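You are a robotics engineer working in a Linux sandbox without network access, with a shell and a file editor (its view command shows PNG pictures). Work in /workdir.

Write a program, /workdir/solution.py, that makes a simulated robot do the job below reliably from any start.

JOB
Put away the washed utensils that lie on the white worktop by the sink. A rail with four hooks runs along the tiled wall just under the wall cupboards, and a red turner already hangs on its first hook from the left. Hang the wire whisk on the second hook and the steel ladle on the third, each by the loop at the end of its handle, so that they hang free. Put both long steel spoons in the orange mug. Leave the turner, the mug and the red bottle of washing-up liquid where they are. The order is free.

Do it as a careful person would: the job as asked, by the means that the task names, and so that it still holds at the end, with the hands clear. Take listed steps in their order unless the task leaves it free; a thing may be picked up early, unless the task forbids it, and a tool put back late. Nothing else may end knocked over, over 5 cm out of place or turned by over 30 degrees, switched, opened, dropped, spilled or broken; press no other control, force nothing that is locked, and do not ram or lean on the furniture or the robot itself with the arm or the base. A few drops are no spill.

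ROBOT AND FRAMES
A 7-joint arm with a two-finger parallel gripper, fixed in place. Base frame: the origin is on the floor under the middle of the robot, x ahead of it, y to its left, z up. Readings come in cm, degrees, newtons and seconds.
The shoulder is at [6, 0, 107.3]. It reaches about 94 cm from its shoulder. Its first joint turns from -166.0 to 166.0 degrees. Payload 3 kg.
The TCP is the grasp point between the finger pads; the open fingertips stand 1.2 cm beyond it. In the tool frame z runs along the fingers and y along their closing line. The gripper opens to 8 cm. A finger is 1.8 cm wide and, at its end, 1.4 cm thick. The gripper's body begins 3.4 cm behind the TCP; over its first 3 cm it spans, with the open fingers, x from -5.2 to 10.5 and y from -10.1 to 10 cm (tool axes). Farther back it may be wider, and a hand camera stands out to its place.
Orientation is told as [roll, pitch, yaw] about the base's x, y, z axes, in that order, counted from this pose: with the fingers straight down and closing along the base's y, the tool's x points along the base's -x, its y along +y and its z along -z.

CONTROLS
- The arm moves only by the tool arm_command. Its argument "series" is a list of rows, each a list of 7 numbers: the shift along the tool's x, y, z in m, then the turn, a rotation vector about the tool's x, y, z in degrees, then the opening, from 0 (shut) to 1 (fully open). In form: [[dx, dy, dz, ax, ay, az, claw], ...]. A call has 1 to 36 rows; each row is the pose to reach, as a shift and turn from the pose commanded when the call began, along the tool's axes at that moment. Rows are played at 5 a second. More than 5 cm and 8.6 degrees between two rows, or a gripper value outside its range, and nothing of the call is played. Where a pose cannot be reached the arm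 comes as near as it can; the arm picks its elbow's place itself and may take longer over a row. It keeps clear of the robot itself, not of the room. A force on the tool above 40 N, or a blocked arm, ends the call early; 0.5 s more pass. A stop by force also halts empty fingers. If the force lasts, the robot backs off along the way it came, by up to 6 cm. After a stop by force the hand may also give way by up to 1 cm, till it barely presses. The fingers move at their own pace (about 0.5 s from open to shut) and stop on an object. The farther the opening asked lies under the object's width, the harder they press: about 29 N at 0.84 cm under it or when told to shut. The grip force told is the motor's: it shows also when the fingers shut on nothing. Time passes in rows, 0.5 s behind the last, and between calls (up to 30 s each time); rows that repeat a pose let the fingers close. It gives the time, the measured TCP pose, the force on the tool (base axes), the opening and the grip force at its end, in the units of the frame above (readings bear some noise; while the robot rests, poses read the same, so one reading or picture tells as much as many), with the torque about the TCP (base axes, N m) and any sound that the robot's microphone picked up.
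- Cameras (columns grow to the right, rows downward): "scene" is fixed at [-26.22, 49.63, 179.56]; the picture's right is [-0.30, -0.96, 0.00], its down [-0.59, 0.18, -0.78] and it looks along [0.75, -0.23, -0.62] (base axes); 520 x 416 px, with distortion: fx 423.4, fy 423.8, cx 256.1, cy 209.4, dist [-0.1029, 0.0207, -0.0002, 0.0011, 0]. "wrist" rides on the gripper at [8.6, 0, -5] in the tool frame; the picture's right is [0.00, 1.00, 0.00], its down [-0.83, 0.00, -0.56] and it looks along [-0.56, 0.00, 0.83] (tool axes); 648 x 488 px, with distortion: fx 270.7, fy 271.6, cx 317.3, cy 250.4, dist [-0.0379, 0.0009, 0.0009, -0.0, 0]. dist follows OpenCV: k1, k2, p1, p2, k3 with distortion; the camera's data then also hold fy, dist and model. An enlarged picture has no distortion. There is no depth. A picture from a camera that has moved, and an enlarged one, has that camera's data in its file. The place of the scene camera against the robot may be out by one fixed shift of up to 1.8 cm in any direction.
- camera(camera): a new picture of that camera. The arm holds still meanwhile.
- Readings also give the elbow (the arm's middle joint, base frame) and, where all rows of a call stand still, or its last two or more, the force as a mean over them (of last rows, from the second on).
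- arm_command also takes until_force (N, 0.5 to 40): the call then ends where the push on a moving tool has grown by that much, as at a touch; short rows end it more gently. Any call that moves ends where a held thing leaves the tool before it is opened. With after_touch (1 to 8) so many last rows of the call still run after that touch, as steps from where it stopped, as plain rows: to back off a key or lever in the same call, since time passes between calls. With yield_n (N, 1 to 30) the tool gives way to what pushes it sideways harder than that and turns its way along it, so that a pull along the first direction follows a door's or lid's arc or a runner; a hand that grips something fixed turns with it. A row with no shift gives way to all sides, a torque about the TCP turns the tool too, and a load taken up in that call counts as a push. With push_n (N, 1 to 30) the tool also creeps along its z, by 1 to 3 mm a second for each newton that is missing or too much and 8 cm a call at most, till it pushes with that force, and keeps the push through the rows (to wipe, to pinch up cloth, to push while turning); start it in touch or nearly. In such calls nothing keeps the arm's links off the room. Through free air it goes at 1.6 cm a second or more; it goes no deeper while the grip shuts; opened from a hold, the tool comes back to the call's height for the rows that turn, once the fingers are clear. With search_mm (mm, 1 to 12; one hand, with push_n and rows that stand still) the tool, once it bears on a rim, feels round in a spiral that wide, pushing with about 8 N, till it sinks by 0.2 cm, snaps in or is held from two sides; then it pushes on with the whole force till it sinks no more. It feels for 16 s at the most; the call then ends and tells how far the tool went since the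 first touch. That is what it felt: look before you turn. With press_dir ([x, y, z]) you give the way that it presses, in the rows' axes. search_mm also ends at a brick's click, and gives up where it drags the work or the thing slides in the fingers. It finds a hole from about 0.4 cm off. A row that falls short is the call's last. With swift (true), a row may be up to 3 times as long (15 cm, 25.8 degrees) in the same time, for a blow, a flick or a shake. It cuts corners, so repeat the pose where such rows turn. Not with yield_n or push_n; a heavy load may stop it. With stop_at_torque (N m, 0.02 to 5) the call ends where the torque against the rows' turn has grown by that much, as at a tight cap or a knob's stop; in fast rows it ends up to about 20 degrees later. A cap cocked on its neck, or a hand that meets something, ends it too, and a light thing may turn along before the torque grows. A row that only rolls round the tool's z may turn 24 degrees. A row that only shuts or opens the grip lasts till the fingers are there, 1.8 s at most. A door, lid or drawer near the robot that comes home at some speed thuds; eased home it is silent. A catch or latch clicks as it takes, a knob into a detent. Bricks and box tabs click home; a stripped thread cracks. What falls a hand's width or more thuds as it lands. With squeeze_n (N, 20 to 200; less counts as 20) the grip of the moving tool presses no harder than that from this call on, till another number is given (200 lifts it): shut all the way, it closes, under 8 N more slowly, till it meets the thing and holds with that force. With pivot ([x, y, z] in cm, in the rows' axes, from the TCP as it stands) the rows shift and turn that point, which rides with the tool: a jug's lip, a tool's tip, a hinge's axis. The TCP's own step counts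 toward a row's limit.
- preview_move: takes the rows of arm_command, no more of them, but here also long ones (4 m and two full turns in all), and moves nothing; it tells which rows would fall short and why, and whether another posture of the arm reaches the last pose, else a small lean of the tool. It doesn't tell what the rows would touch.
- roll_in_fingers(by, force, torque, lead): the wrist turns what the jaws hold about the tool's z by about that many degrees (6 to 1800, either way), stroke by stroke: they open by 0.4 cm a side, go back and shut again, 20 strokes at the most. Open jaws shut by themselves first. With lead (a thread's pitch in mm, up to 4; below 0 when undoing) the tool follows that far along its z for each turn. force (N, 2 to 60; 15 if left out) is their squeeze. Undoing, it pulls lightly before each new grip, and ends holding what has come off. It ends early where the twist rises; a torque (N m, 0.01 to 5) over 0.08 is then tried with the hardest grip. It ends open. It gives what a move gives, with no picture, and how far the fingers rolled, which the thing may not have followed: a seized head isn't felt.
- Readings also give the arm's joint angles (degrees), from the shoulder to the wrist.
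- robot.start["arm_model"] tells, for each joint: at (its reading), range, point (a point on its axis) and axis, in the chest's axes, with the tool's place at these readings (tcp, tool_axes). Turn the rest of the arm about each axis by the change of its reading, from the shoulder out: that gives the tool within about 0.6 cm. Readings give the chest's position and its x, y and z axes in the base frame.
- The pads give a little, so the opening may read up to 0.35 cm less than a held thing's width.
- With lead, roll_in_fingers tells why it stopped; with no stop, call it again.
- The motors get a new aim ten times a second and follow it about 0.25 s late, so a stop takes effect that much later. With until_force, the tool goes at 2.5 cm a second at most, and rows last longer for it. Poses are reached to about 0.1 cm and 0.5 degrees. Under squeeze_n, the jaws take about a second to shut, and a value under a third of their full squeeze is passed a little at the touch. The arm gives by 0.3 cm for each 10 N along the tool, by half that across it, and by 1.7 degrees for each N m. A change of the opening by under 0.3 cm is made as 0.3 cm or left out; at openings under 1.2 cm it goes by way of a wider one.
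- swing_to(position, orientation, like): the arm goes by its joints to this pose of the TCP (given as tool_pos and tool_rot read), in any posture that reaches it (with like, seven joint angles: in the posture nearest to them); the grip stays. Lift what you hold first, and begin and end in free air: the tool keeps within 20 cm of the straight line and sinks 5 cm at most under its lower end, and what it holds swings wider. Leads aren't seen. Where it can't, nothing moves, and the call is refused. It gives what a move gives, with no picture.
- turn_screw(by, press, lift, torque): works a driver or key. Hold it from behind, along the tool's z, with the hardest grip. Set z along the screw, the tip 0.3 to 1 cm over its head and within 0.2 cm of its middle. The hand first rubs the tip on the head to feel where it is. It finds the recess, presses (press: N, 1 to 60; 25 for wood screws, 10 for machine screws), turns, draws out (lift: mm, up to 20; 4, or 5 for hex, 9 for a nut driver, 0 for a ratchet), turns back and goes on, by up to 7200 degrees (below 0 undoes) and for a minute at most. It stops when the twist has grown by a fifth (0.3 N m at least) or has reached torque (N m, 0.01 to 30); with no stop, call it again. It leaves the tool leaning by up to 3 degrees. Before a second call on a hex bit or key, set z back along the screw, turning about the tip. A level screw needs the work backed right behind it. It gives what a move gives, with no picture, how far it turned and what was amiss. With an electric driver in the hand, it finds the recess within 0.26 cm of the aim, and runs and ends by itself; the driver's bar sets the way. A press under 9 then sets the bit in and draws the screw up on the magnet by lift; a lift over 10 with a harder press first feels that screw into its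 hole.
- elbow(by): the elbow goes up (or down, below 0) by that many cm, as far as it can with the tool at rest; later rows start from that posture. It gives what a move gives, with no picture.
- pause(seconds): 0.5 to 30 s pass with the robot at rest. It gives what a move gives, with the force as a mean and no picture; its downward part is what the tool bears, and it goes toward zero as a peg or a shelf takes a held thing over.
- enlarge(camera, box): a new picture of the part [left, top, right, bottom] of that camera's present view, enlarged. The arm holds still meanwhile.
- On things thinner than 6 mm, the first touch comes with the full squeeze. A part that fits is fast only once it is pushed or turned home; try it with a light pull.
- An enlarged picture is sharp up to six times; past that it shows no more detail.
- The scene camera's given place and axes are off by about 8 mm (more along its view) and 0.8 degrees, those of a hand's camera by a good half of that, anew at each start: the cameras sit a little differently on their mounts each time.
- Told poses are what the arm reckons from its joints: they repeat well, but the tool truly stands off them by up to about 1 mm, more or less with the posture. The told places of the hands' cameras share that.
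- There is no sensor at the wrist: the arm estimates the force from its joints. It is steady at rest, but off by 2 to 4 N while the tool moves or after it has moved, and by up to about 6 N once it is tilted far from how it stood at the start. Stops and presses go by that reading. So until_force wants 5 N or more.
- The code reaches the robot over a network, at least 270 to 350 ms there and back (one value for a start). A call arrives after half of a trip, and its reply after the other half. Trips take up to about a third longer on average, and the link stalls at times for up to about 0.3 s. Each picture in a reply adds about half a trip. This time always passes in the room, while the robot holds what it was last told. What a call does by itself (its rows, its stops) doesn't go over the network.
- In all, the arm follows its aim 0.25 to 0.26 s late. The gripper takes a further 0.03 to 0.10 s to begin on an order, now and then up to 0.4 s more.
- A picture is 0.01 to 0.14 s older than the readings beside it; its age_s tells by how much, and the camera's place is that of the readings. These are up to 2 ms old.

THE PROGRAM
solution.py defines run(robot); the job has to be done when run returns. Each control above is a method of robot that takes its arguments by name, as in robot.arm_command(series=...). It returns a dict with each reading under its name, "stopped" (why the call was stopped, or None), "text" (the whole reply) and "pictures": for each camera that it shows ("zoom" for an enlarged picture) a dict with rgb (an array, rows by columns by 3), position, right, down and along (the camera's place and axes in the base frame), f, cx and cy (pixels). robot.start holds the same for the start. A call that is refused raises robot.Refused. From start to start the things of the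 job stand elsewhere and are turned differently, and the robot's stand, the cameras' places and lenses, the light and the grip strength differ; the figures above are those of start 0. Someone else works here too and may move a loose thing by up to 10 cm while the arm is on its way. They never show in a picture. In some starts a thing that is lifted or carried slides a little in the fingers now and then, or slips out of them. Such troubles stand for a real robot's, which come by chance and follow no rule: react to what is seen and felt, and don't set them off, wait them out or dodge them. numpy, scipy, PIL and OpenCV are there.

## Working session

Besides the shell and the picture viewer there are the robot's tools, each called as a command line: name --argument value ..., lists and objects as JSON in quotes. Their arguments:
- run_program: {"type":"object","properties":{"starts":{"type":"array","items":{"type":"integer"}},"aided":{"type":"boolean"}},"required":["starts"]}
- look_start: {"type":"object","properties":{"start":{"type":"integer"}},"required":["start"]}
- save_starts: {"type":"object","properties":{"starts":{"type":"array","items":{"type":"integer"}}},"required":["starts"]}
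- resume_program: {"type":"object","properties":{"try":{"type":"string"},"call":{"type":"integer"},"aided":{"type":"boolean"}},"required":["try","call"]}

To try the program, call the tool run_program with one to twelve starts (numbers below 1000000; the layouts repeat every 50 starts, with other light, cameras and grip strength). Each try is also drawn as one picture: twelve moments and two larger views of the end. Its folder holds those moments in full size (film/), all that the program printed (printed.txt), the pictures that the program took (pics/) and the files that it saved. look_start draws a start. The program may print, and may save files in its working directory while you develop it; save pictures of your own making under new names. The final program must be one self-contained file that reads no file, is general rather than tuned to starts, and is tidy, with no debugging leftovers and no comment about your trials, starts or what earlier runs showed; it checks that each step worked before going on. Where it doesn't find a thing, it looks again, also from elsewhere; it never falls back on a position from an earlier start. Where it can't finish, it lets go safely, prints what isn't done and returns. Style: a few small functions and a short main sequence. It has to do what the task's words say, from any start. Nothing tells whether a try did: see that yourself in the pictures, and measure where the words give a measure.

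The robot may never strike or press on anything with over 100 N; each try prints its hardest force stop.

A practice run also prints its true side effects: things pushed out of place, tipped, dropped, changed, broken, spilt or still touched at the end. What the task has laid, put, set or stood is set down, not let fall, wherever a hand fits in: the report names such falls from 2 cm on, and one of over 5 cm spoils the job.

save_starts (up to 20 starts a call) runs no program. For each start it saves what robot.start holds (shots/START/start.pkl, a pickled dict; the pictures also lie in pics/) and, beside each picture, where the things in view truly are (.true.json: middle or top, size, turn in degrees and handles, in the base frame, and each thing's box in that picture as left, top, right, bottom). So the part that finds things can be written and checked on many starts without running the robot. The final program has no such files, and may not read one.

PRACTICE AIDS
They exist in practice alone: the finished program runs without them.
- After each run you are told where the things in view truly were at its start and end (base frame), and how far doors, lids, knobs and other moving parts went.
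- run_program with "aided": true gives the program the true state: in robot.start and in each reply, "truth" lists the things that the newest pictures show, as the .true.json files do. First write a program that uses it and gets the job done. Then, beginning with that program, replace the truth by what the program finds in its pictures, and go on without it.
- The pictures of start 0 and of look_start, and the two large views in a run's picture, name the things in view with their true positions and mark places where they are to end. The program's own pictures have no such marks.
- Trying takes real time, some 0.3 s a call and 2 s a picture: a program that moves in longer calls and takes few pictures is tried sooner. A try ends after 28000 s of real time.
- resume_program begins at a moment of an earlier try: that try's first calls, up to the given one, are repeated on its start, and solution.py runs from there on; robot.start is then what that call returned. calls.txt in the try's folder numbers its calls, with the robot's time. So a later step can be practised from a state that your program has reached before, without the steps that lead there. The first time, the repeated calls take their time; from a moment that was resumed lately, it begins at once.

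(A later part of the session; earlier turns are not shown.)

```bash
cd /workdir && cat src/f_things.py src/g_survey.py
```

```text
# ---------------------------------------------------------------- the things

class Kind:
    """A kind of thing.  Its origin is at the end of its handle, and its x axis points out of that end."""

    def __init__(self, outline, balls, height, pitch, width=0.0, shown=None, play=None):
        self.outline, self.balls = np.vstack(outline), np.vstack(balls)
        self.height, self.lying = WORKTOP + height, turn(Y, pitch)
        self.width, self.opening = width, width + 1.8  # where it is gripped
        self.shown, self.play = shown, play            # the outline that shows in the hand, and the slips that it can tell


def strip(*corners, spacing=0.4):
    """The outline of a flat strip, given the corners of its left edge with x growing."""
    return np.vstack([edge(*corners, spacing=spacing), edge(*np.array(corners[::-1]) * (1, -1, 1), spacing=spacing)])


WHISK = Kind([rod((-11.3, 0, 0, 1.03), (-1, 0, 0, 1.03)), edge((-0.8, 0.9, 0), (-0.8, -0.9, 0), spacing=0.15),
              rod((-26.3, 0, 0, 2.35), (-24, 0, 0, 2.75), (-22, 0, 0, 2.55), (-20, 0, 0, 2.1), (-16, 0, 0, 1.15), (-12, 0, 0, 0.6), spacing=0.6)],
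             [ball_row((-3, 0, 0, 1.1), (-16, 0, 0, 1.1), 8), ball_row((-19, 0, 0, 2), (-25, 0, 0, 3.2), 4)],
             height=0.98, pitch=4.1, width=2.08, shown=rod((-5, 0, 0, 1.04), (-1.1, 0, 0, 1.04), spacing=0.1), play=(0, 0.15, 0, 0, 0, 0.4))
WHISK_LOOP = np.vstack([rod((-0.6, 0, -0.43, 0.1), *np.c_[carry(turn(X, 90), arc(0.5, 0.5, -90, 90, 9)), np.full(9, 0.1)], (-0.6, 0, 0.43, 0.1), spacing=0.06),
                        rod((-6, 0, 0, 1.04), (-1.1, 0, 0, 1.04), spacing=0.12)])
LADLE_STRIP = [(-15, 0.565, 0.87), (-13, 0.6, 0.87), (-11, 0.645, 0.87), (-9, 0.695, 0.87), (-8.3, 0.72, 0.87)]
LADLE = Kind([strip((-22, 0.5, 1.1), (-17.4, 0.53, 0.9), *LADLE_STRIP, (-5, 0.83, 0.87), (-2.4, 0.96, 0.87), (0.3, 1.02, 0.87)),
              edge((0.9, 0.9, 0.4), (0.9, -0.9, 0.4), spacing=0.15), rod((-27.8, 0, 5.1, 3.7), (-25.5, 0, 5.45, 4.1), spacing=0.2)],
             [ball_row((-3, 0, 0.9, 1), (-24, 0, 1.2, 1), 12), carry_balls(pose((-27, 0, 5.3)) @ turn(Y, 82), np.c_[arc(2.3, 2.3, count=7), np.full(7, 2.3)])],
             height=1.6, pitch=-5.3, width=1.17, shown=strip(*LADLE_STRIP, spacing=0.1), play=(0, 0.2, 0.15, 0, 2, 0.5))
SPOON_BOWL = moved(pose((-18.35, 0, 0)), edge(*arc(2.58, 1.98, 345, 15), spacing=0.3))
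SPOON = Kind([strip((-15.8, 0.29, 0), (0, 0.46, 0), spacing=0.5), SPOON_BOWL, edge((0, 0.46, 0), (0, -0.46, 0), spacing=0.15)],
             [ball_row((-0.4, 0, 0, 0.5), (-15.4, 0, 0, 0.5), 16), np.c_[arc(1.8, 1.2, count=9) - (18.35, 0, 0), np.full(9, 0.8)]],
             height=0.3, pitch=1.2, width=0.82, play=(0.5, 0.2, 0.15, 0, 3, 0.8),
             shown=np.vstack([strip((-15.8, 0.29, 0), (0, 0.46, 0), spacing=0.5), SPOON_BOWL, edge((0, 0.46, 0), (0, -0.46, 0), spacing=0.06)]))
MUG_HANDLE = np.array([(4.2, 0, -1.5, 0.55), (6.4, 0, -1.5, 0.55), (7.3, 0, -2.6, 0.55), (7.2, 0, -5, 0.55), (6, 0, -6.6, 0.55), (4.2, 0, -7, 0.55)])
MUG = Kind([rod(*np.c_[arc(3.88, 3.88, count=49), np.full(49, 0.18)], spacing=0.2), rod((0, 0, -8, 3.9), (0, 0, -0.5, 4)), rod(*MUG_HANDLE, spacing=0.25)],
           [np.c_[arc(3.3, 3.3, count=13) - (0, 0, z), np.full(13, 1)] for z in (0.8, 2.8, 4.8, 6.8)] + [MUG_HANDLE + (0, 0, 0, 0.4)],
           height=9.3, pitch=0)
SINK_BOX = [(SINK[0], SINK[2], 0), (SINK[1], SINK[3], 99)]
WORK_AREA = ((FRONT - 12, RIGHT_END - 6), (WALL - 1, 0))


def on_worktop(points, margin):
    balls = np.c_[points, np.full(len(points), margin)]
    return points[:, 0].min() > FRONT + margin and points[:, 1].min() > RIGHT_END + margin and gap_to_boxes(balls, np.array([SINK_BOX])) > 0


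def may_lie(kind, place):
    """Whether the worktop bears a thing in this pose, with nothing in its way."""
    balls = carry_balls(place, kind.balls)
    return on_worktop(np.average(balls[:, :3], 0, balls[:, 3])[None], 0.1) and gap_to_boxes(balls, FURNITURE[2:]) > -2


def settle(views, kind, guess, spread=1.0, tries=4):
    """The pose near the guess in which a thing lies on the worktop, and how well it matches there."""
    middle = pose(kind.outline[:, :3].mean(0) * (1, 1, 0))
    level = pose((*guess[:2, 3], kind.height)) @ turn(Z, heading(guess[:3, 0]))
    found, score = fit(views, moved(between(middle, kind.lying), kind.outline), level @ middle, np.array([0.8, 0.4, 0, 0, 0, 2.5]) * spread, tries=tries)
    return found @ between(middle, kind.lying), score


def likeness(views, kind, place):
    """How well a thing in this pose agrees with the views; the weakest quarter of its outline counts most."""
    outline = kind.outline
    shown = sum(view.sample(view.mask, carry(place, outline[None, :, :3]))[0].astype(float) for view in views)
    scores = sum(view.edge_fit(outline, place[None], 1.1, 0.5, 1)[0] for view in views) / np.maximum(shown, 1)
    left = outline[:, 1] + outline[:, 3] * outline[:, 6] > 0
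    quarters = 2 * left + (outline[:, 0] > np.median(outline[:, 0]))
    return (scores.mean() + min(scores[quarters == k].mean() for k in range(4))) / 2


def spot(views, kind):
    """The pose in which a thing of this kind most likely lies on the worktop, and how well it matches."""
    grid = flat_grid(WORK_AREA, kind.height + np.median(carry(kind.lying, kind.outline[:, :3])[:, 2]), 0.35)
    bare = gap_to_boxes(np.dstack([grid, np.ones(grid.shape[:2])])[:, :, None], np.r_[FURNITURE[2:], [SINK_BOX]]) > 0
    bare &= (np.abs(grid[..., 0] - FRONT) > 1) & (grid[..., 1] > RIGHT_END + 1)
    found = [settle([view], kind, guess, 0.6, 1)[0] for view in views
             for guess in search(view.flat_slopes(grid) * bare[..., None], grid, kind.outline, range(0, 360, 3), 3)]
    return max(((place, likeness(views, kind, place) * may_lie(kind, place)) for place in found), key=lambda one: one[1])


# ---------------------------------------------------------------- taking stock

KINDS = {"mug": MUG, "ladle": LADLE, "first spoon": SPOON, "second spoon": SPOON, "whisk": WHISK}
SURVEYS = [[(-22, -16, -12, 3), (-38, -24, -12, 3), (-38, -48, -12, 3), (-44, -68, -8, 3)],       # spots, and how far aside to look from
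           [(-16, -12, -20, -8), (-18, -32, -16, 8), (-42, -18, 0, -8), (-42, -42, 0, 10), (-42, -62, -14, 12)]]


def get_bearings(arm):
    """Find the kitchen, turning the hand on the spot until the worktop is in view."""
    views, found = [], []
    for swivel in (0, -70, -70, 210):
        if swivel:
            arm.swing(arm.joints, np.clip(arm.joints + swivel * np.eye(7)[6], LOWEST, HIGHEST))
        views.append(arm.look())
        calibrate(arm, views)
        found.append(find_kitchen(views[-1:]))
        note("kitchen", found[-1][1], as_six(found[-1][0]))
        if found[-1][1] > 0.55:
            break
    kitchen, score = max(found, key=lambda one: one[1])
    if score < 0.4:
        raise Failed("the worktop is not in view")
    arm.base = np.linalg.inv(kitchen)


def look_down(arm, spot, height, aside=0 * X):
    """Go where the camera looks down at a spot on the worktop, from as nearly above it as the arm can."""
    spot = np.r_[spot[:2], WORKTOP]
    home = unit(np.r_[(carry(arm.base, SHOULDER) - spot)[:2], 0])
    arm.face(spot, [spot + aside + back * home + (height - back / 4) * Z for back in range(0, 40, 5)])


def survey(arm, stowed, stations):
    """Look over the whole worktop, and give the poses of what lies there.  A spoon that was stowed must show more clearly."""
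    views = []
    for station in stations:
        look_down(arm, station, 42, (*station[2:], 0))
        views.append(arm.look())
    calibrate(arm, views)
    arm.base = np.linalg.inv(refine_kitchen(views, np.eye(4))[0]) @ arm.base
    places = {}
    for name in sorted(KINDS, key=lambda name: name in stowed):
        kind = KINDS[name]
        if name not in stowed or kind is SPOON:
            place, score = spot([view.in_colour() for view in views] if kind is MUG else views, kind)
            note("spot", name, score, place[:2, 3], heading(place[:3, 0]))
            if score > (0.52 if name in stowed else 0.4):
                places[name], arm.clutter[name] = place, carry_balls(place, kind.balls)
                for view in views:
                    view.hide(arm.clutter[name])
    return places
```

```bash
cd /workdir && cat src/h_pick.py
```

```text
# ---------------------------------------------------------------- picking up and laying down

FINGERTIPS = np.array(list(itertools.product((-0.9, 0.9), (-1, 1), [1.2])))


def grip(along, slant, roll=0.0, height=0.0, swivel=0.0):
    """The tool's pose on a handle, so far from its end, with the camera on the end's side."""
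    return pose((-along, 0, height)) @ turn(Z, swivel) @ turn(X, 180 + roll) @ turn(Y, slant)


def grips(kind, place):
    """Ways to take a thing that lies in this pose, with their costs.  The ladle must be held where it balances."""
    roll = roll_of(place)
    if kind is WHISK:
        return [(abs(along - 9) + abs(lean - roll - 5) / 5 - slant / 10, grip(along, slant, lean - roll))
                for along in (8, 9) for slant in (18, 26) for lean in range(-15, 16, 6)]
    if kind is LADLE:
        return [(abs(along - 17) + abs(swivel) / 5 - slant / 5, grip(along, slant, np.clip(roll, -12, 12) - roll, 0.87, swivel))
                for along in (16, 17) for slant in (0, -6) for swivel in (-8, 0, 8)]
    return [(abs(along - 5) / 3 + abs(swivel) / 10 - slant / 10, grip(along, slant - 1.2, 0, 0, swivel))
            for along in (2, 3, 4, 5, 6) for slant in (-3, -9) for swivel in (-15, 0, 15)]


def roll_of(place):
    """By how much a thing is rolled about its handle, from -90 to 90."""
    return np.degrees(np.arctan(place[2, 1] / place[2, 2]))


def on_top(tool, opening):
    """The pose, raised till the fingertips press only lightly on the worktop."""
    lowest = carry(tool, FINGERTIPS * (1, opening / 2 + 1.3, 1))[:, 2].min()
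    return pose(max(0, WORKTOP - 0.13 - lowest) * Z) @ tool


def plan_grip(arm, name, place):
    """The handiest grip on a thing, as a pose on the thing, and the posture from which to come down to it."""
    kind = KINDS[name]
    costs, tools = zip(*[(cost, on_top(place @ hold, kind.opening)) for cost, hold in grips(kind, place)])
    with arm.allowing(name):
        order = arm.ranked(tools, costs, kind.opening)
        number, joints = arm.plan([[back(tools[k], 12), tools[k], pose(13 * Z) @ tools[k]] for k in order], kind.opening)
    return between(place, tools[order[number]]), joints


def can_grip(arm, name, place):
    with contextlib.suppress(Failed):
        return bool(plan_grip(arm, name, place))


def look_closely(arm, name, place, spread=1.0):
    """Where a thing lies now, as seen from here, after a guess."""
    kind = KINDS[name]
    view = arm.look(carry(place, kind.outline[:, :3]), 2 * spread)
    if arm.holding:
        view.hide(carry_balls(arm.tool @ arm.held, KINDS[arm.holding].balls))
    view = view.in_colour() if kind is MUG else view
    found, _ = settle([view], kind, place, spread)
    score = match([view], kind.outline, found[None], 1.1, slack=2)[0] / max(view.shows(carry(found, kind.outline[:, :3])), 0.25)
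    note("close", name, score, as_six(between(place, found)), view.index)
    if score < 0.45:
        raise Failed(f"the {name} is no longer where it was seen")
    arm.clutter[name] = carry_balls(found, kind.balls)
    return found


def find_loop(arm, place):
    """The whisk's pose with its loop in the x-z plane, from a look at the loop from each side."""
    views = []
    for side in (-1, 1):
        look_down(arm, place[:3, 3], 20, carry(place, (-3, side * 11, 0)) * (1, 1, 0) - place[:3, 3] * (1, 1, 0))
        place = look_closely(arm, "whisk", place)
        views.append(arm.look(carry(place, [(0.5, 0, 0), (-3, 0, 0)]), 1.5))
    place = fit(views, WHISK_LOOP, place, (0.2, 0.15, 0.15, 20, 0.5, 1), 2, tries=2)[0]
    place, score = max((fit(views, WHISK_LOOP, place @ turn(X, roll), (0.1, 0.05, 0.05, 10, 0.3, 0.5), 1.5, tries=1) for roll in range(0, 180, 36)),
                       key=lambda found: found[1])
    note("loop", score, place[:3, 3], roll_of(place), view_ids(views))
    if score < 0.3:
        raise Failed("the whisk's loop can't be made out")
    return place @ turn(X, 180 * (place[2, 2] < 0))


def check_grip(arm, name):
    if abs(arm.width - KINDS[name].width) > 0.4:
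        raise Failed(f"the {name} is not between the fingers")


def loop_shift(view, held):
    """How far along the handle the held whisk's loop has slid, and how clearly it shows, edge on, as a short bar."""
    grid = flat_grid(((-3, -0.26), (3, 0.27)), 0.17, 0.02)
    edges = np.minimum(np.abs(view.sample(view.slopes(1.2)[..., 0], carry(held, grid))).max(1), 1) - 0.5
    edges *= view.sample(view.mask, carry(held, grid)).min(1)
    scores = np.correlate(edges, np.repeat([-1, 1, -1], (22, 53, 22)), "same") / 48
    best = np.argmax(scores - 0.05 * np.abs(grid[:, 0, 0]))
    return grid[best, 0, 0] + 0.02, scores[best]


def see_held(arm):
    """Bring the held thing's pose up to date."""
    name, held, kind = arm.holding, arm.held, KINDS[arm.holding]
    check_grip(arm, name)
    view = arm.look(carry(arm.tool @ held, [*kind.shown[:, :3], *[X] * (kind is WHISK)]), 1).in_hand()
    facing = held @ turn(X, np.degrees(np.arctan(held[1, 2] / held[1, 1])))
    pinch = facing @ pose(np.linalg.inv(facing)[:3, 3])
    found, score = fit([view], moved(between(pinch, facing), kind.shown), pinch, kind.play, 1.2, flipped=1, toll=0.01)
    held = found @ between(pinch, held)
    note("held", name, score, as_six(between(pinch, found)), arm.width, view.index)
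    if kind is WHISK:
        shift, score = loop_shift(view, found @ between(pinch, facing))
        held = held @ pose(shift * X)
        note("bar", shift, score)
    if score < 0.3:
        raise Failed(f"the {name} has shifted in the fingers")
    take_hold(arm, name, held)


def take_hold(arm, name, held):
    balls = KINDS[name].balls
    arm.holding, arm.held, arm.load = name, held, carry_balls(held, balls[balls[:, 0] < -5])


def close_on(arm, name, place):
    """Shut the fingers on a thing that lies on the worktop; gives its pose in the tool's frame."""
    kind, roll = KINDS[name], turn(X, roll_of(place))
    hold, joints = plan_grip(arm, name, place)
    arm.travel(joints)
    arm.opening = kind.opening
    for distance, spread in ((4, 1), (0, 0.4)):
        place = look_closely(arm, name, place, spread) @ roll
        tool = on_top(place @ hold, kind.opening)
        arm.move(back(tool, 4))
    arm.move(tool, step=0.7, until_force=10)
    note("down", as_six(between(tool, arm.tool)), arm.reading["ft_force"], arm.reading["stopped"])
    if np.linalg.norm(between(tool, arm.tool)[:3, 3]) > 0.5:
        raise Failed(f"the fingers met something on their way to the {name}")
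    arm.move(openings=(0, 0, 0))
    note("grip", arm.width, arm.reading["grip_force"])
    check_grip(arm, name)
    held = between(arm.tool, place)
    held = turn(Z, -heading(held[:3, 0])) @ held
    held[1, 3] = 0
    return held


def pick(arm, name, place):
    """Lift a thing off the worktop."""
    if name == "whisk":
        place = find_loop(arm, place)
    take_hold(arm, name, close_on(arm, name, place))
    del arm.clutter[name]
    arm.move(pose(2 * Z) @ arm.aim, step=0.7)
    arm.move(pose(11 * Z) @ arm.aim, step=2)
    see_held(arm)


def lay_down(arm):
    """Lay the held thing on a free part of the worktop; the whisk with its loop as upright as the hand can turn it."""
    name, kind = arm.holding, KINDS[arm.holding]
    options = [(np.hypot(x + 35, y + 26) / 10 + abs(yaw) / 90 + abs(roll) / 6,
                pose((x, y, kind.height)) @ turn(Z, yaw) @ pose(13 * X) @ kind.lying @ turn(X, roll))
               for x in range(-45, -24, 5) for y in range(-56, -13, 6) for yaw in (0, 90, -90, 180)
               for roll in (range(-90, 90, 6) if kind is WHISK else [0])]
    costs, places = zip(*[(cost, place) for cost, place in options if on_worktop(carry(place, kind.balls[:, :3]), 4)])
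    tools = [on_top(arm.tool_for(place), kind.opening) for place in places]
    order = [k for k in arm.ranked(tools, np.array(costs), kind.opening) if tools[k][2, 2] < -0.5]
    number, joints = arm.plan([[pose(13 * Z) @ tools[k], tools[k]] for k in order], kind.opening, 11)
    note("lay down", name, as_six(places[order[number]]))
    arm.travel(joints)
    arm.move(pose(5 * Z) @ tools[order[number]])
    arm.move(tools[order[number]], step=0.4, until_force=12)
    arm.clutter[name] = carry_balls(places[order[number]], kind.balls)
    arm.release([kind.opening] * 3, 11)


def free_hand(arm):
    """Lay down what the hand may hold, and open it clear of things."""
    arm.move(openings=[arm.opening] * 2)
    if arm.holding and arm.width > 0.12:
        lay_down(arm)
    elif arm.opening < 8:
        arm.holding, arm.load = None, NO_BALLS
        rooms = arm.hand_room(np.array([back(arm.aim, distance) for distance in range(9)]), 8)
        arm.release([min(8, arm.width + 1.2)] * 2, np.minimum(rooms, 3).argmax() if arm.aim[2, 3] > OVER_THINGS else 9)
```

```bash
cd /workdir && cat src/i_hang.py src/j_mug.py src/k_job.py; cat dev/dbg.py; cat build.sh sum.sh logs.sh
```

```text
# ---------------------------------------------------------------- hanging

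SEAT = 142.3                                           # the height of a hook's wire at its lowest
HOOKS = {"whisk": 0, "ladle": -10, "nothing": -20}
HOOK_WIRE = np.array([(-1.4, 0, 1.9), (-1.4, 0, 0.6), (-1.2, 0, 0.2), (-0.75, 0, 0), (0.75, 0, 0), (1.2, 0, 0.2), (1.4, 0, 0.6), (1.4, 0, 4)])
HOOK_OUTLINE = rod(*np.c_[HOOK_WIRE, np.full(8, 0.19)], spacing=0.1)
HOOK_BALLS = {f"hook for {name}": np.c_[HOOK_WIRE + (0, y, SEAT), np.full(8, 0.3)] for name, y in HOOKS.items()}


def attitude(twist, rise, roll, swing=0):
    """A thing turned from lying with its end towards the wall.  At a roll of 90 the hand is on its right."""
    return turn(Z, twist) @ turn(Y, -rise) @ turn(X, roll) @ turn(Y, -swing)


def hanging(name, side):
    """The pose in which a thing hangs on its hook, with its upper side to the right (1) or to the left (-1)."""
    return attitude(0, 90, side * 90, 10) @ pose(-0.55 * X) if name == "ladle" else pose(-0.2 * Z) @ attitude(0, 90, side * 90)


def find_hook(arm, name):
    """The pose of a thing's hook, from a look at it from each side."""
    hook, views = pose((0, HOOKS[name], SEAT)), []
    for side in (1, -1):
        arm.face(hook[:3, 3] + Z, [carry(hook, (-ahead, side * 13, -3)) for ahead in (14, 17, 21, 26)])
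        views.append(arm.look(carry(hook, HOOK_WIRE), 2))
    found, score = fit(views, HOOK_OUTLINE, hook, (0.5, 0.5, 0.2, 0, 0, 0), 1.5, flipped=1)
    note("hook", name, score, found[:3, 3], view_ids(views))
    if score < 0.35:
        raise Failed(f"the hook for the {name} can't be made out")
    return found


def plan_hanging(arm, hook, way_in, entries, exits):
    """The best attitudes in which to bring a thing to its hook and to let go of it, and the posture to begin in.

    way_in gives the thing's poses for an entry attitude; entries and exits are lists of costs and attitudes."""
    tool = lambda T: arm.tool_for(hook @ T)
    with arm.allowing(f"hook for {arm.holding}"):
        ins = arm.ranked([tool(way_in(turned)[-3]) for _, turned in entries], np.array([cost for cost, _ in entries]))
        outs = arm.ranked([tool(pose(-0.4 * X) @ turned) for _, turned in exits], np.array([cost for cost, _ in exits]))
        pairs = [(entries[ins[i]][1], exits[outs[j]][1]) for i, j in sorted(np.ndindex(min(len(ins), 30), min(len(outs), 30)), key=sum)]
        pairs = [(entry, leaving) for entry, leaving in pairs if entry[:3, 2] @ leaving[:3, 2] > 0]
        number, joints = arm.plan(([*map(tool, way_in(entry)), tool(pose(-0.4 * X) @ leaving)] for entry, leaving in pairs), 8, 6)
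    note("plan", number, [np.round(as_six(T)[3:]) for T in pairs[number]], joints)
    return (*pairs[number], joints)


def whisk_way(entry):
    """The loop's way: to under the hook's tip, round it in front, over it and down."""
    outwards = -unit(entry[:3, 0] * (1, 1, 0))
    return [pose(HOOK_WIRE[0] + out * outwards + up * Z) @ entry
            for out, up in ((4, -4), (0, -4), (2, -3.5), (2, 0.7), (0, 0.7), (0, 0.4), (0, -0.9))]


def thread_whisk(arm, hook):
    """Bring the whisk's loop over the hook's tip and try it with a tug; gives the tool's way to swing it down."""
    entries = [((rise / 15) ** 2 + (roll / 15) ** 2 + abs(twist - 30) / 60, attitude(twist, rise, -90 - roll))
               for twist in (15, 30, 45, 60) for rise in (5, 10, 15, 20, 24) for roll in range(-10, 31, 5)]
    exits = [((90 - rise) / 6 + (twist / 30) ** 2 + (swing / 15) ** 2, attitude(twist, rise, -90, swing))
             for twist in (20, 30, 40) for rise in range(35, 76, 5) for swing in (-10, 0, 10, 20)]
    entry, leaving, joints = plan_hanging(arm, hook, whisk_way, entries, exits)
    arm.travel(joints)
    tool = lambda T: arm.tool_for(hook @ T)
    near, under, *around, over, _, threaded = whisk_way(entry)
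    see_held(arm)
    views = []
    for way in ([under], around, [over]):
        arm.move(*map(tool, way), step=1.5)
        views.append(arm.look(carry(hook, HOOK_WIRE[:5]), 0.8))
        views[-1].hide(carry_balls(arm.tool @ arm.held, ball_row((-1.3, 0, 0, 0.6), (-8, 0, 0, 0.6), 12)))
    seen, score = fit(views, HOOK_OUTLINE[HOOK_OUTLINE[:, 0] < 0.5], hook, (0.2, 0.2, 0.1, 0, 0, 0), 1.5, flipped=1)
    note("hook again", score, seen[:3, 3] - hook[:3, 3], view_ids(views))
    hook = seen if score > 0.35 else hook
    sight = unit(((hook @ over) - tool(over) @ arm.lens)[:3, 3] * (1, 1, 0))      # along it the loop's place is least sure
    for aside in (0, 0.3, -0.3, 0.6, -0.6, 0.9, -0.9, 1.2, -1.2):
        see_held(arm)
        shift = pose(aside * sight)
        arm.move(tool(shift @ over))
        arm.move(tool(shift @ threaded), step=0.15, until_force=10)
        note("lowered", aside, (arm.tool @ arm.held)[:3, 3] - hook[:3, 3], arm.reading["ft_force"], arm.reading["stopped"])
        if not arm.reading["stopped"]:
            arm.move(tool(shift @ threaded @ pose(-1.3 * X)), step=0.1, until_force=10)
            note("tug", (arm.tool @ arm.held)[:3, 3] - hook[:3, 3], arm.reading["ft_force"], arm.reading["stopped"])
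            if arm.reading["stopped"]:
                break
        arm.move(pose(1.8 * Z) @ arm.aim, step=0.5)
    else:
        arm.move(*map(tool, (over, *around[::-1], near)), step=1.5)
        raise Failed("the whisk's loop would not go over its hook")
    hook = pose(0.8 * aside * sight) @ hook
    swing = [entry @ nudge(as_six(between(entry, leaving)) * share) for share in np.linspace(0, 1, 9)]
    bend = [(-1.4, 0, 1)] + [(-0.75 - 0.65 * np.cos(angle), 0, 0.65 - 0.65 * np.sin(angle)) for angle in np.radians(np.linspace(10, 75, 8))]
    return [tool(pose(point) @ turned) for point, turned in zip(bend, swing)]


def ladle_way(entry, aside=0.0):
    """From the front to above the hook, sideways till the handle leans on the wire, and down along it."""
    def leaning(x, z, press):
        place = pose((x + aside, 0, z)) @ entry @ pose(-0.75 * X)
        return pose((carry(np.linalg.inv(place), (-1, 0, 0.7))[2] - 0.56 - press) / entry[1, 2] * Y) @ place
    high = 2.7 + 2 * entry[2, 0]
    return [leaning(*step) for step in ((-5, high, -1.3), (-0.4, high, -1.3), (-0.4, high, 0.4), (0.2, 2.2, 0.4), (0, -1.2, 0.3))]


def thread_ladle(arm, hook):
    """Lower the ladle's bent end over the hook till the hook bears it; gives the tool's way to swing it down."""
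    entries = [((90 - rise) / 10 + (twist / 10) ** 2 + ((swing - 10) / 20) ** 2, attitude(side * twist, rise, side * 90, swing))
               for side in (1, -1) for twist in (0, -6, -12) for rise in range(45, 81, 5) for swing in (0, 10, 20, 30)]
    exits = [((90 - rise) / 10 + (twist / 20) ** 2 + ((swing - 10) / 10) ** 2, attitude(side * twist, rise, side * 90, swing))
             for side in (1, -1) for twist in (0, -10, -20, -30) for rise in range(40, 81, 5) for swing in (5, 10, 15, 20)]
    entry, leaving, joints = plan_hanging(arm, hook, ladle_way, entries, exits)
    arm.travel(joints)
    tool = lambda T: arm.tool_for(hook @ T)
    for aside in (0, -0.3, 0.3):
        see_held(arm)
        front, *over, low = ladle_way(entry, aside)
        arm.move(*map(tool, (front, *over)), step=0.7)
        arm.move(tool(low), step=0.15, until_force=10)
        arch = carry(np.linalg.inv(hook) @ arm.tool @ arm.held, 0.75 * X)
        note("lowered", aside, arch, arm.reading["ft_force"], arm.reading["stopped"], "expected", 0.19 + 1.02 * entry[0, 0])
        if arm.reading["stopped"] and arch[2] < 1.3 + entry[0, 0]:
            break
        arm.move(*map(tool, (*over[::-1], front)), step=0.7)
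    else:
        raise Failed("the ladle would not catch on its hook")
    with contextlib.suppress(Failed):
        see_held(arm)
    arch = carry(np.linalg.inv(hook) @ arm.tool @ arm.held, 0.75 * X) + 0.2 * Z
    return [tool(pose(arch) @ T @ pose(-0.75 * X)) for T in [entry, *glide(entry, leaving, 1, 3)]]


def hang(arm, hook):
    """Hang the held thing on its hook and take the hand away."""
    name = arm.holding
    way = (thread_whisk if name == "whisk" else thread_ladle)(arm, hook)
    with contextlib.suppress(Failed):                  # on the hook as it is, it may as well swing down by itself
        arm.move(*way, step=0.5, swivel=4)
    note("swung", arm.reading["ft_force"], arm.reading["stopped"])
    arm.clutter[name] = carry_balls(hook @ hanging(name, -np.sign((arm.tool @ arm.held)[1, 2])), KINDS[name].balls)
    arm.release([*np.arange(arm.width + 0.3, 8, 0.35), 8], 6)


def see_hanging(arm, name):
    """Whether a thing hangs on its hook, by a look from the left or else from the right."""
    kind, hook = KINDS[name], pose((0, HOOKS[name], SEAT))
    places = np.array([hook @ hanging(name, side) for side in (1, -1)])
    for aside in (10, -10):
        arm.face(carry(hook, -12 * Z), [carry(hook, (-ahead, aside, -12)) for ahead in (30, 35, 40)])
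        view = arm.look(placed(places, kind.balls)[..., :3].reshape(-1, 3), 5)
        score = max(fit([view], kind.outline, place, (0.3, 0.5, 0.5, 0, 2, 2), flipped=1)[1] for place in places)
        note("hangs", name, score, view.index)
        if score > 0.45:
            return True
    return False


# ---------------------------------------------------------------- sliding a spoon clear and standing it in the mug

BOWL = 18.35                                           # from the end of a spoon's handle to the middle of its bowl
MUG_DEPTH = 8.7
SPOON_HANDLE = SPOON.outline[SPOON.outline[:, 0] > -14]


def free_slides(arm, name, place):
    """The three best shifts that take a spoon past nothing to where it can be gripped."""
    shifts = np.array([length * turn(Z, direction)[:3, 0] for length in (3, 6, 9, 12, 16) for direction in range(0, 360, 20)])
    with arm.allowing(name):
        order = arm.ranked([pose(shift) @ place @ grip(5, 0) for shift in shifts], np.linalg.norm(shifts, axis=1) / 15, SPOON.opening)
        gaps = [arm.gap(placed(np.array([pose(share * shift) @ place for share in np.linspace(0, 1, 12)]), SPOON.balls), FURNITURE[2:]) for shift in shifts]
    good = (shifts[k] for k in order if gaps[k].min() > min(gaps[k][0] - 0.1, 1)
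            and on_worktop(carry(place, [-2 * X, -BOWL * X]) + shifts[k], 1.5) and can_grip(arm, name, pose(shifts[k]) @ place))
    return list(itertools.islice(good, 3))


def slide_clear(arm, name, place):
    """Press the shut fingertips on a spoon that can't be gripped where it lies, and slide it to where it can."""
    costs, presses = zip(*[(abs(along - 12) / 12 + abs(slant) / 40 + abs(np.sin(np.radians(2 * yaw))) / 3,
                            pose((-along, 0, -0.22)) @ turn(Z, yaw) @ turn(X, 180) @ turn(Y, slant) @ pose((0.9 * np.sign(slant), 0, -1.2)))
                           for along in (3, 6, 9, 12, 14, BOWL) for yaw in range(0, 360, 15) for slant in (-20, 0, 20)])
    shifts = free_slides(arm, name, place)
    with arm.allowing(name):
        options = [(shift, presses[k]) for shift in shifts for k in arm.ranked(place @ presses, np.array(costs), 0)[:60]]
        number, joints = arm.plan([[back(place @ press, 12), place @ press, pose(shift) @ place @ press] for shift, press in options], 0, 12)
    shift, press = options[number]
    note("slide", name, shift, as_six(press), number)
    arm.travel(joints)
    tool = look_closely(arm, name, place) @ press
    arm.move(openings=(0, 0))
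    arm.move(back(tool, 1.5))
    arm.move(tool, step=0.3, until_force=16)
    if not arm.reading["stopped"]:
        arm.move(pose(shift) @ tool, step=0.25, until_force=14)
    note("slid", arm.reading["ft_force"], arm.reading["stopped"])
    place = pose((arm.tool - tool)[:3, 3] * (1, 1, 0)) @ tool @ np.linalg.inv(press)
    arm.clutter[name] = carry_balls(place, SPOON.balls)
    arm.move(back(arm.aim, 12), openings=[8])
    return place


def mug_way(mug, held, direction, lean, roll):
    """The tool's way with a spoon: where the camera sees the mug, over its rim, inside it and at its floor."""
    above, inside, bottom = [pose(mug[:3, 3]) @ turn(Z, direction) @ pose((-aside * lean / 24, 0, height)) @ attitude(0, 90 - lean, roll)
                             @ pose(BOWL * X) @ np.linalg.inv(held) for aside, height in ((0.5, 4.5), (0.8, -2), (1.1, 2.4 - MUG_DEPTH))]
    looking = pose(mug[:3, 3]) @ turn(Z, heading(above[:3, 2])) @ pose((-13, 0, 16)) @ attitude(0, 35, 180)
    return [looking, above, inside, bottom]


def plan_standing(arm, mug, towards):
    """The best attitude in which to put a spoon into the mug, to lean about the way wished, and the posture to begin in."""
    options = list(itertools.product(range(0, 360, 15), (6, 15, 24, 30), (0, -30, 30, -60, 60, -90, 90, -135, 135, 180)))
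    ways = [mug_way(mug, arm.held, *option) for option in options]
    outwards = unit(mug[:3, 3] - carry(arm.base, SHOULDER))
    costs = np.array([abs(lean - 24) / 10 + abs(roll) / 60 - way[1][:3, 2] @ outwards for (_, lean, roll), way in zip(options, ways)])
    costs += [(((direction - heading(towards) + 180) % 360 - 180) / 50) ** 2 for direction, _, _ in options]
    costs += gap_to_boxes(placed(np.array([leaning_in(mug, option[0], 36) for option in options]), SPOON.balls), FURNITURE[2:]) < 0.5
    order = arm.emptied().ranked([way[3] for way in ways], costs, 3)
    order = [k for k in order if arm.gap(placed(np.array([ways[k][0], *glide(*ways[k][:2], 4, 15)]), arm.load)).min() > 0.5]
    number, joints = arm.emptied().plan([ways[k] for k in order], 3, 6)
    note("mug plan", options[order[number]], number, joints)
    return options[order[number]], joints


def leaning_in(mug, direction, lean):
    """The pose of a spoon that stands in the mug and leans on its rim."""
    return pose(mug[:3, 3]) @ turn(Z, direction) @ pose(3.4 * X) @ attitude(0, 90 - lean, 0) @ pose((20.9 - MUG_DEPTH / np.cos(np.radians(lean))) * X)


def stand_in_mug(arm, mug, towards):
    """Lower the held spoon into the mug and take the hand away; gives the poses of the mug and the spoon."""
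    name = arm.holding
    option, joints = plan_standing(arm, mug, towards)
    arm.travel(joints)
    see_held(arm)
    mug = look_closely(arm, "mug", mug)
    looking, above, inside, bottom = mug_way(mug, arm.held, *option)
    arm.move(above)
    arm.move(inside, bottom, step=0.4, until_force=10)
    note("lowered", (arm.tool - bottom)[2, 3], arm.reading["ft_force"], arm.reading["stopped"], arm.width)
    if (arm.tool - bottom)[2, 3] > 2.5:
        arm.move(above, looking, step=1.5)
        raise Failed(f"the {name} would not go into the mug")
    check_grip(arm, name)
    place = leaning_in(mug, option[0], 36)
    arm.clutter[name] = carry_balls(place, SPOON.balls)
    arm.release((1.4, 2, 3, 3, 3), 6)
    return mug, place


def see_standing(arm, mug):
    """The pose of a spoon that stands in the mug, if one is seen there from above or else from a side."""
    poses = np.array([leaning_in(mug, direction, lean) for direction in range(0, 360, 2) for lean in (28, 32, 36, 40)])
    for aside in (0, 10):
        look_down(arm, mug[:3, 3], 38, aside * Y)
        view = arm.look(mug[:3, 3] + 4 * Z, 10)
        guess = poses[match([view], SPOON_HANDLE, poses, 1.5, 1, 6).argmax()]
        place, score = fit([view], SPOON_HANDLE, guess, (0.3, 0.4, 0.3, 0, 2, 2), flipped=1, toll=0.01)
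        note("stands", score, heading(place[:3, 0]), as_six(between(guess, place)), view.index)
        if score > 0.5:
            return place
    return None


# ---------------------------------------------------------------- the job

JOB = ["whisk", "ladle", "first spoon", "second spoon"]
ROUNDS = 12


def put_on_hook(arm, name, places, stowed):
    plan_grip(arm, name, places[name])
    hook = find_hook(arm, name)
    pick(arm, name, places.pop(name))
    stowed[name] = hook
    hang(arm, hook)
    if not see_hanging(arm, name):
        raise Failed(f"the {name} is not on its hook")


def put_in_mug(arm, name, places, stowed):
    """The spoon is to lean beside the other if that stands in the mug already, and else out of the way to it."""
    if "mug" not in places:
        raise Failed("the mug was not seen")
    if not can_grip(arm, name, places[name]):
        places[name] = slide_clear(arm, name, places[name])
    pick(arm, name, places.pop(name))
    other = JOB[2] if name == JOB[3] else JOB[3]
    towards = stowed[other][:3, 0] if other in stowed else (places["mug"] - places.get(other, arm.base))[:3, 3]
    places["mug"], stowed[name] = stand_in_mug(arm, places["mug"], towards)
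    place = see_standing(arm, places["mug"])
    if place is None:
        raise Failed(f"the {name} is not in the mug")
    stowed[name], arm.clutter[name] = place, carry_balls(place, SPOON.balls)


def take_stock(arm, stowed, stations):
    """Gives the poses of what lies on the worktop.  What lies there, or is not seen in its place, is no longer stowed."""
    for name in [name for name in stowed if name in HOOKS and not see_hanging(arm, name)]:
        del stowed[name]
    places = survey(arm, stowed, stations)
    spoons = [name for name in stowed if name not in HOOKS]
    standing = any(name not in places for name in spoons) and "mug" in places and see_standing(arm, places["mug"]) is not None
    for name in spoons:
        if name in places or not standing:
            del stowed[name]
    return places


def work_through(arm, places, stowed, tries):
    """Put away what lies about.  What has failed often comes last, and what is hemmed in comes after what is not."""
    while names := [name for name in JOB if name in places]:
        name = min(names, key=lambda name: (tries[name] // 3, not can_grip(arm, name, places[name])))
        tries[name] += 1
        (put_on_hook if name in HOOKS else put_in_mug)(arm, name, places, stowed)


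def run(robot):
    arm, stowed, tries = Arm(robot), {}, collections.Counter()
    for rounds_left in reversed(range(ROUNDS)):
        try:
            if not arm.clutter:
                get_bearings(arm)
                arm.clutter.update(HOOK_BALLS)
            free_hand(arm)
            places = take_stock(arm, stowed, SURVEYS[(ROUNDS - 1 - rounds_left) % 2])
            if len(stowed) == len(JOB) or not rounds_left:
                break
            work_through(arm, places, stowed, tries)
        except (Failed, robot.Refused) as trouble:
            note("FAILED", trouble)
            print("Trouble:", trouble)
    left = [name for name in JOB if name not in stowed]
    print("Not put away: " + ", ".join(left) if left else "All is put away.")

import pickle, time
np.set_printoptions(precision=2,suppress=True,linewidth=200)
_N=[0]; TAG=['']
_vinit=View.__init__
def _view_init(self,arm,picture):
    _vinit(self,arm,picture)
    p=dict(picture); p['rgb']=cv2.imencode('.png',np.ascontiguousarray(picture['rgb']))[1]
    r={k:v for k,v in arm.reading.items() if k not in('pictures',)}
    if _N[0]==0:
        s=dict(arm.robot.start); s['pictures']={'wrist':dict(s['pictures']['wrist'])}; pickle.dump(s,open('start.pkl','wb'))
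    import sys
    f=sys._getframe(1); names=[]
    while f is not None and len(names)<3:
        if f.f_code.co_name not in('look','<listcomp>','<genexpr>','_w'): names.append(f.f_code.co_name)
        f=f.f_back
    self.index=_N[0]
    pickle.dump(dict(pic=p,reading=r,base=arm.base,mount=arm.mount,tag=TAG[0] or names[0]),open('view%03d.pkl'%_N[0],'wb')); _N[0]+=1
View.__init__=_view_init
_T0=time.time(); _ARM=[None]
_ainit=Arm.__init__
def _arm_init(self,robot): _ainit(self,robot); _ARM[0]=self
Arm.__init__=_arm_init
def note(*a):
    import sys
    f=lambda x: '%.2f'%x if isinstance(x,(float,np.floating)) else str(x)
    with open('log.txt','a') as o: o.write('[%.0f/%.0f] '%(_ARM[0].reading['time_s'],time.time()-_T0)+' '.join(map(f,a))+'\n')
def view_ids(views): return [v.index for v in views]
_FITS=[]; _fit=fit
def fit(views,outline,start,*a,**k):
    T,sc=_fit(views,outline,start,*a,**k)
    import sys
    pickle.dump(dict(ids=view_ids(views),riding=views[0].riding,outline=outline,start=start,T=T,score=sc,base=_ARM[0].base,mount=_ARM[0].mount,by=sys._getframe(1).f_code.co_name,a=a,k=k),open('fits.pkl','ab'))
    return T,sc
def truth_of(name):
    for t in _ARM[0].reading.get('truth',[]):
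        if name.split()[-1] in t['name']: note('   truth',t['name'],carry(_ARM[0].base,t.get('centre',t.get('top'))),t['yaw'],t.get('tilt'))
_arr=Arm.arrived; _LAST={}
def _arrived(self,told,may_stop=False):
    import sys
    r=self.reading; f=sys._getframe(1)
    while f.f_code.co_name in('move','swing','travel','<genexpr>','release','face','look_down','_arrived'): f=f.f_back
    who=f.f_code.co_name
    pickle.dump(dict(who=who,base=self.base,told=told,holding=self.holding,held=self.held,**{k:v for k,v in r.items() if k not in('pictures','text')}),open('calls.pkl','ab'))
    if r['stopped'] and (not may_stop or 'as much as was asked' not in r['stopped']): note('STOP',who,r['stopped'][:90],r['ft_force'],self.joints)
    ts=[t for t in r.get('truth',[]) if 'centre' in t]
    if self.holding:
        Ti=np.linalg.inv(self.measured()); c=[np.r_[carry(Ti,t['centre']),carry(Ti,t['handles'][0]) if t.get('handles') else []] for t in ts if self.holding.split()[-1] in t['name']]
        if c:
            c=min(c,key=lambda p:np.linalg.norm(p[:3])); l=_LAST.get('held')
            if l is None or len(l)!=len(c) or np.abs(c-l).max()>.28: note('   TRUE in hand',who,c,'' if l is None or len(l)!=len(c) else c-l); _LAST['held']=c
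    else: _LAST.pop('held',None)
    for t in ts:
        if any(w in t['name'] for w in('spoon','whisk','ladle')): continue
        l=_LAST.setdefault(t['name'],(np.array(t['centre']),t.get('yaw',0)))
        if .35<np.abs(t['centre']-l[0]).max()<15 and sum(u['name']==t['name'] for u in ts)==1: note('   TRUE moved',who,t['name'],t['centre']-l[0]); _LAST[t['name']]=(np.array(t['centre']),t.get('yaw',0))
    return _arr(self,told,may_stop)
Arm.arrived=_arrived
#!/bin/sh
cd /workdir; cat src/[a-y]_*.py dev/dbg.py dev/$1.py > solution.py; python -c "import ast;ast.parse(open('/workdir/solution.py').read())"; python -m pyflakes solution.py 2>/dev/null | head
#!/bin/sh
n=${1:-$(ls /workdir/runs | tail -1 | cut -c1-3)}
for d in /workdir/runs/${n}_*; do echo "== $(basename $d) $(tail -1 $d/log.txt | cut -d' ' -f1) $(tail -1 $d/printed.txt | cut -c1-100)"; grep "FAILED\|refused\|lay down\|STOP\|TRUE moved\|TRUE.*\] \[.*\] *\[" $d/log.txt | cut -c1-200; done
#!/bin/sh
n=${1:-$(ls /workdir/runs | tail -1 | cut -c1-3)}
for d in /workdir/runs/${n}_*; do echo "== $d"; cut -c1-${2:-220} $d/log.txt; done
```

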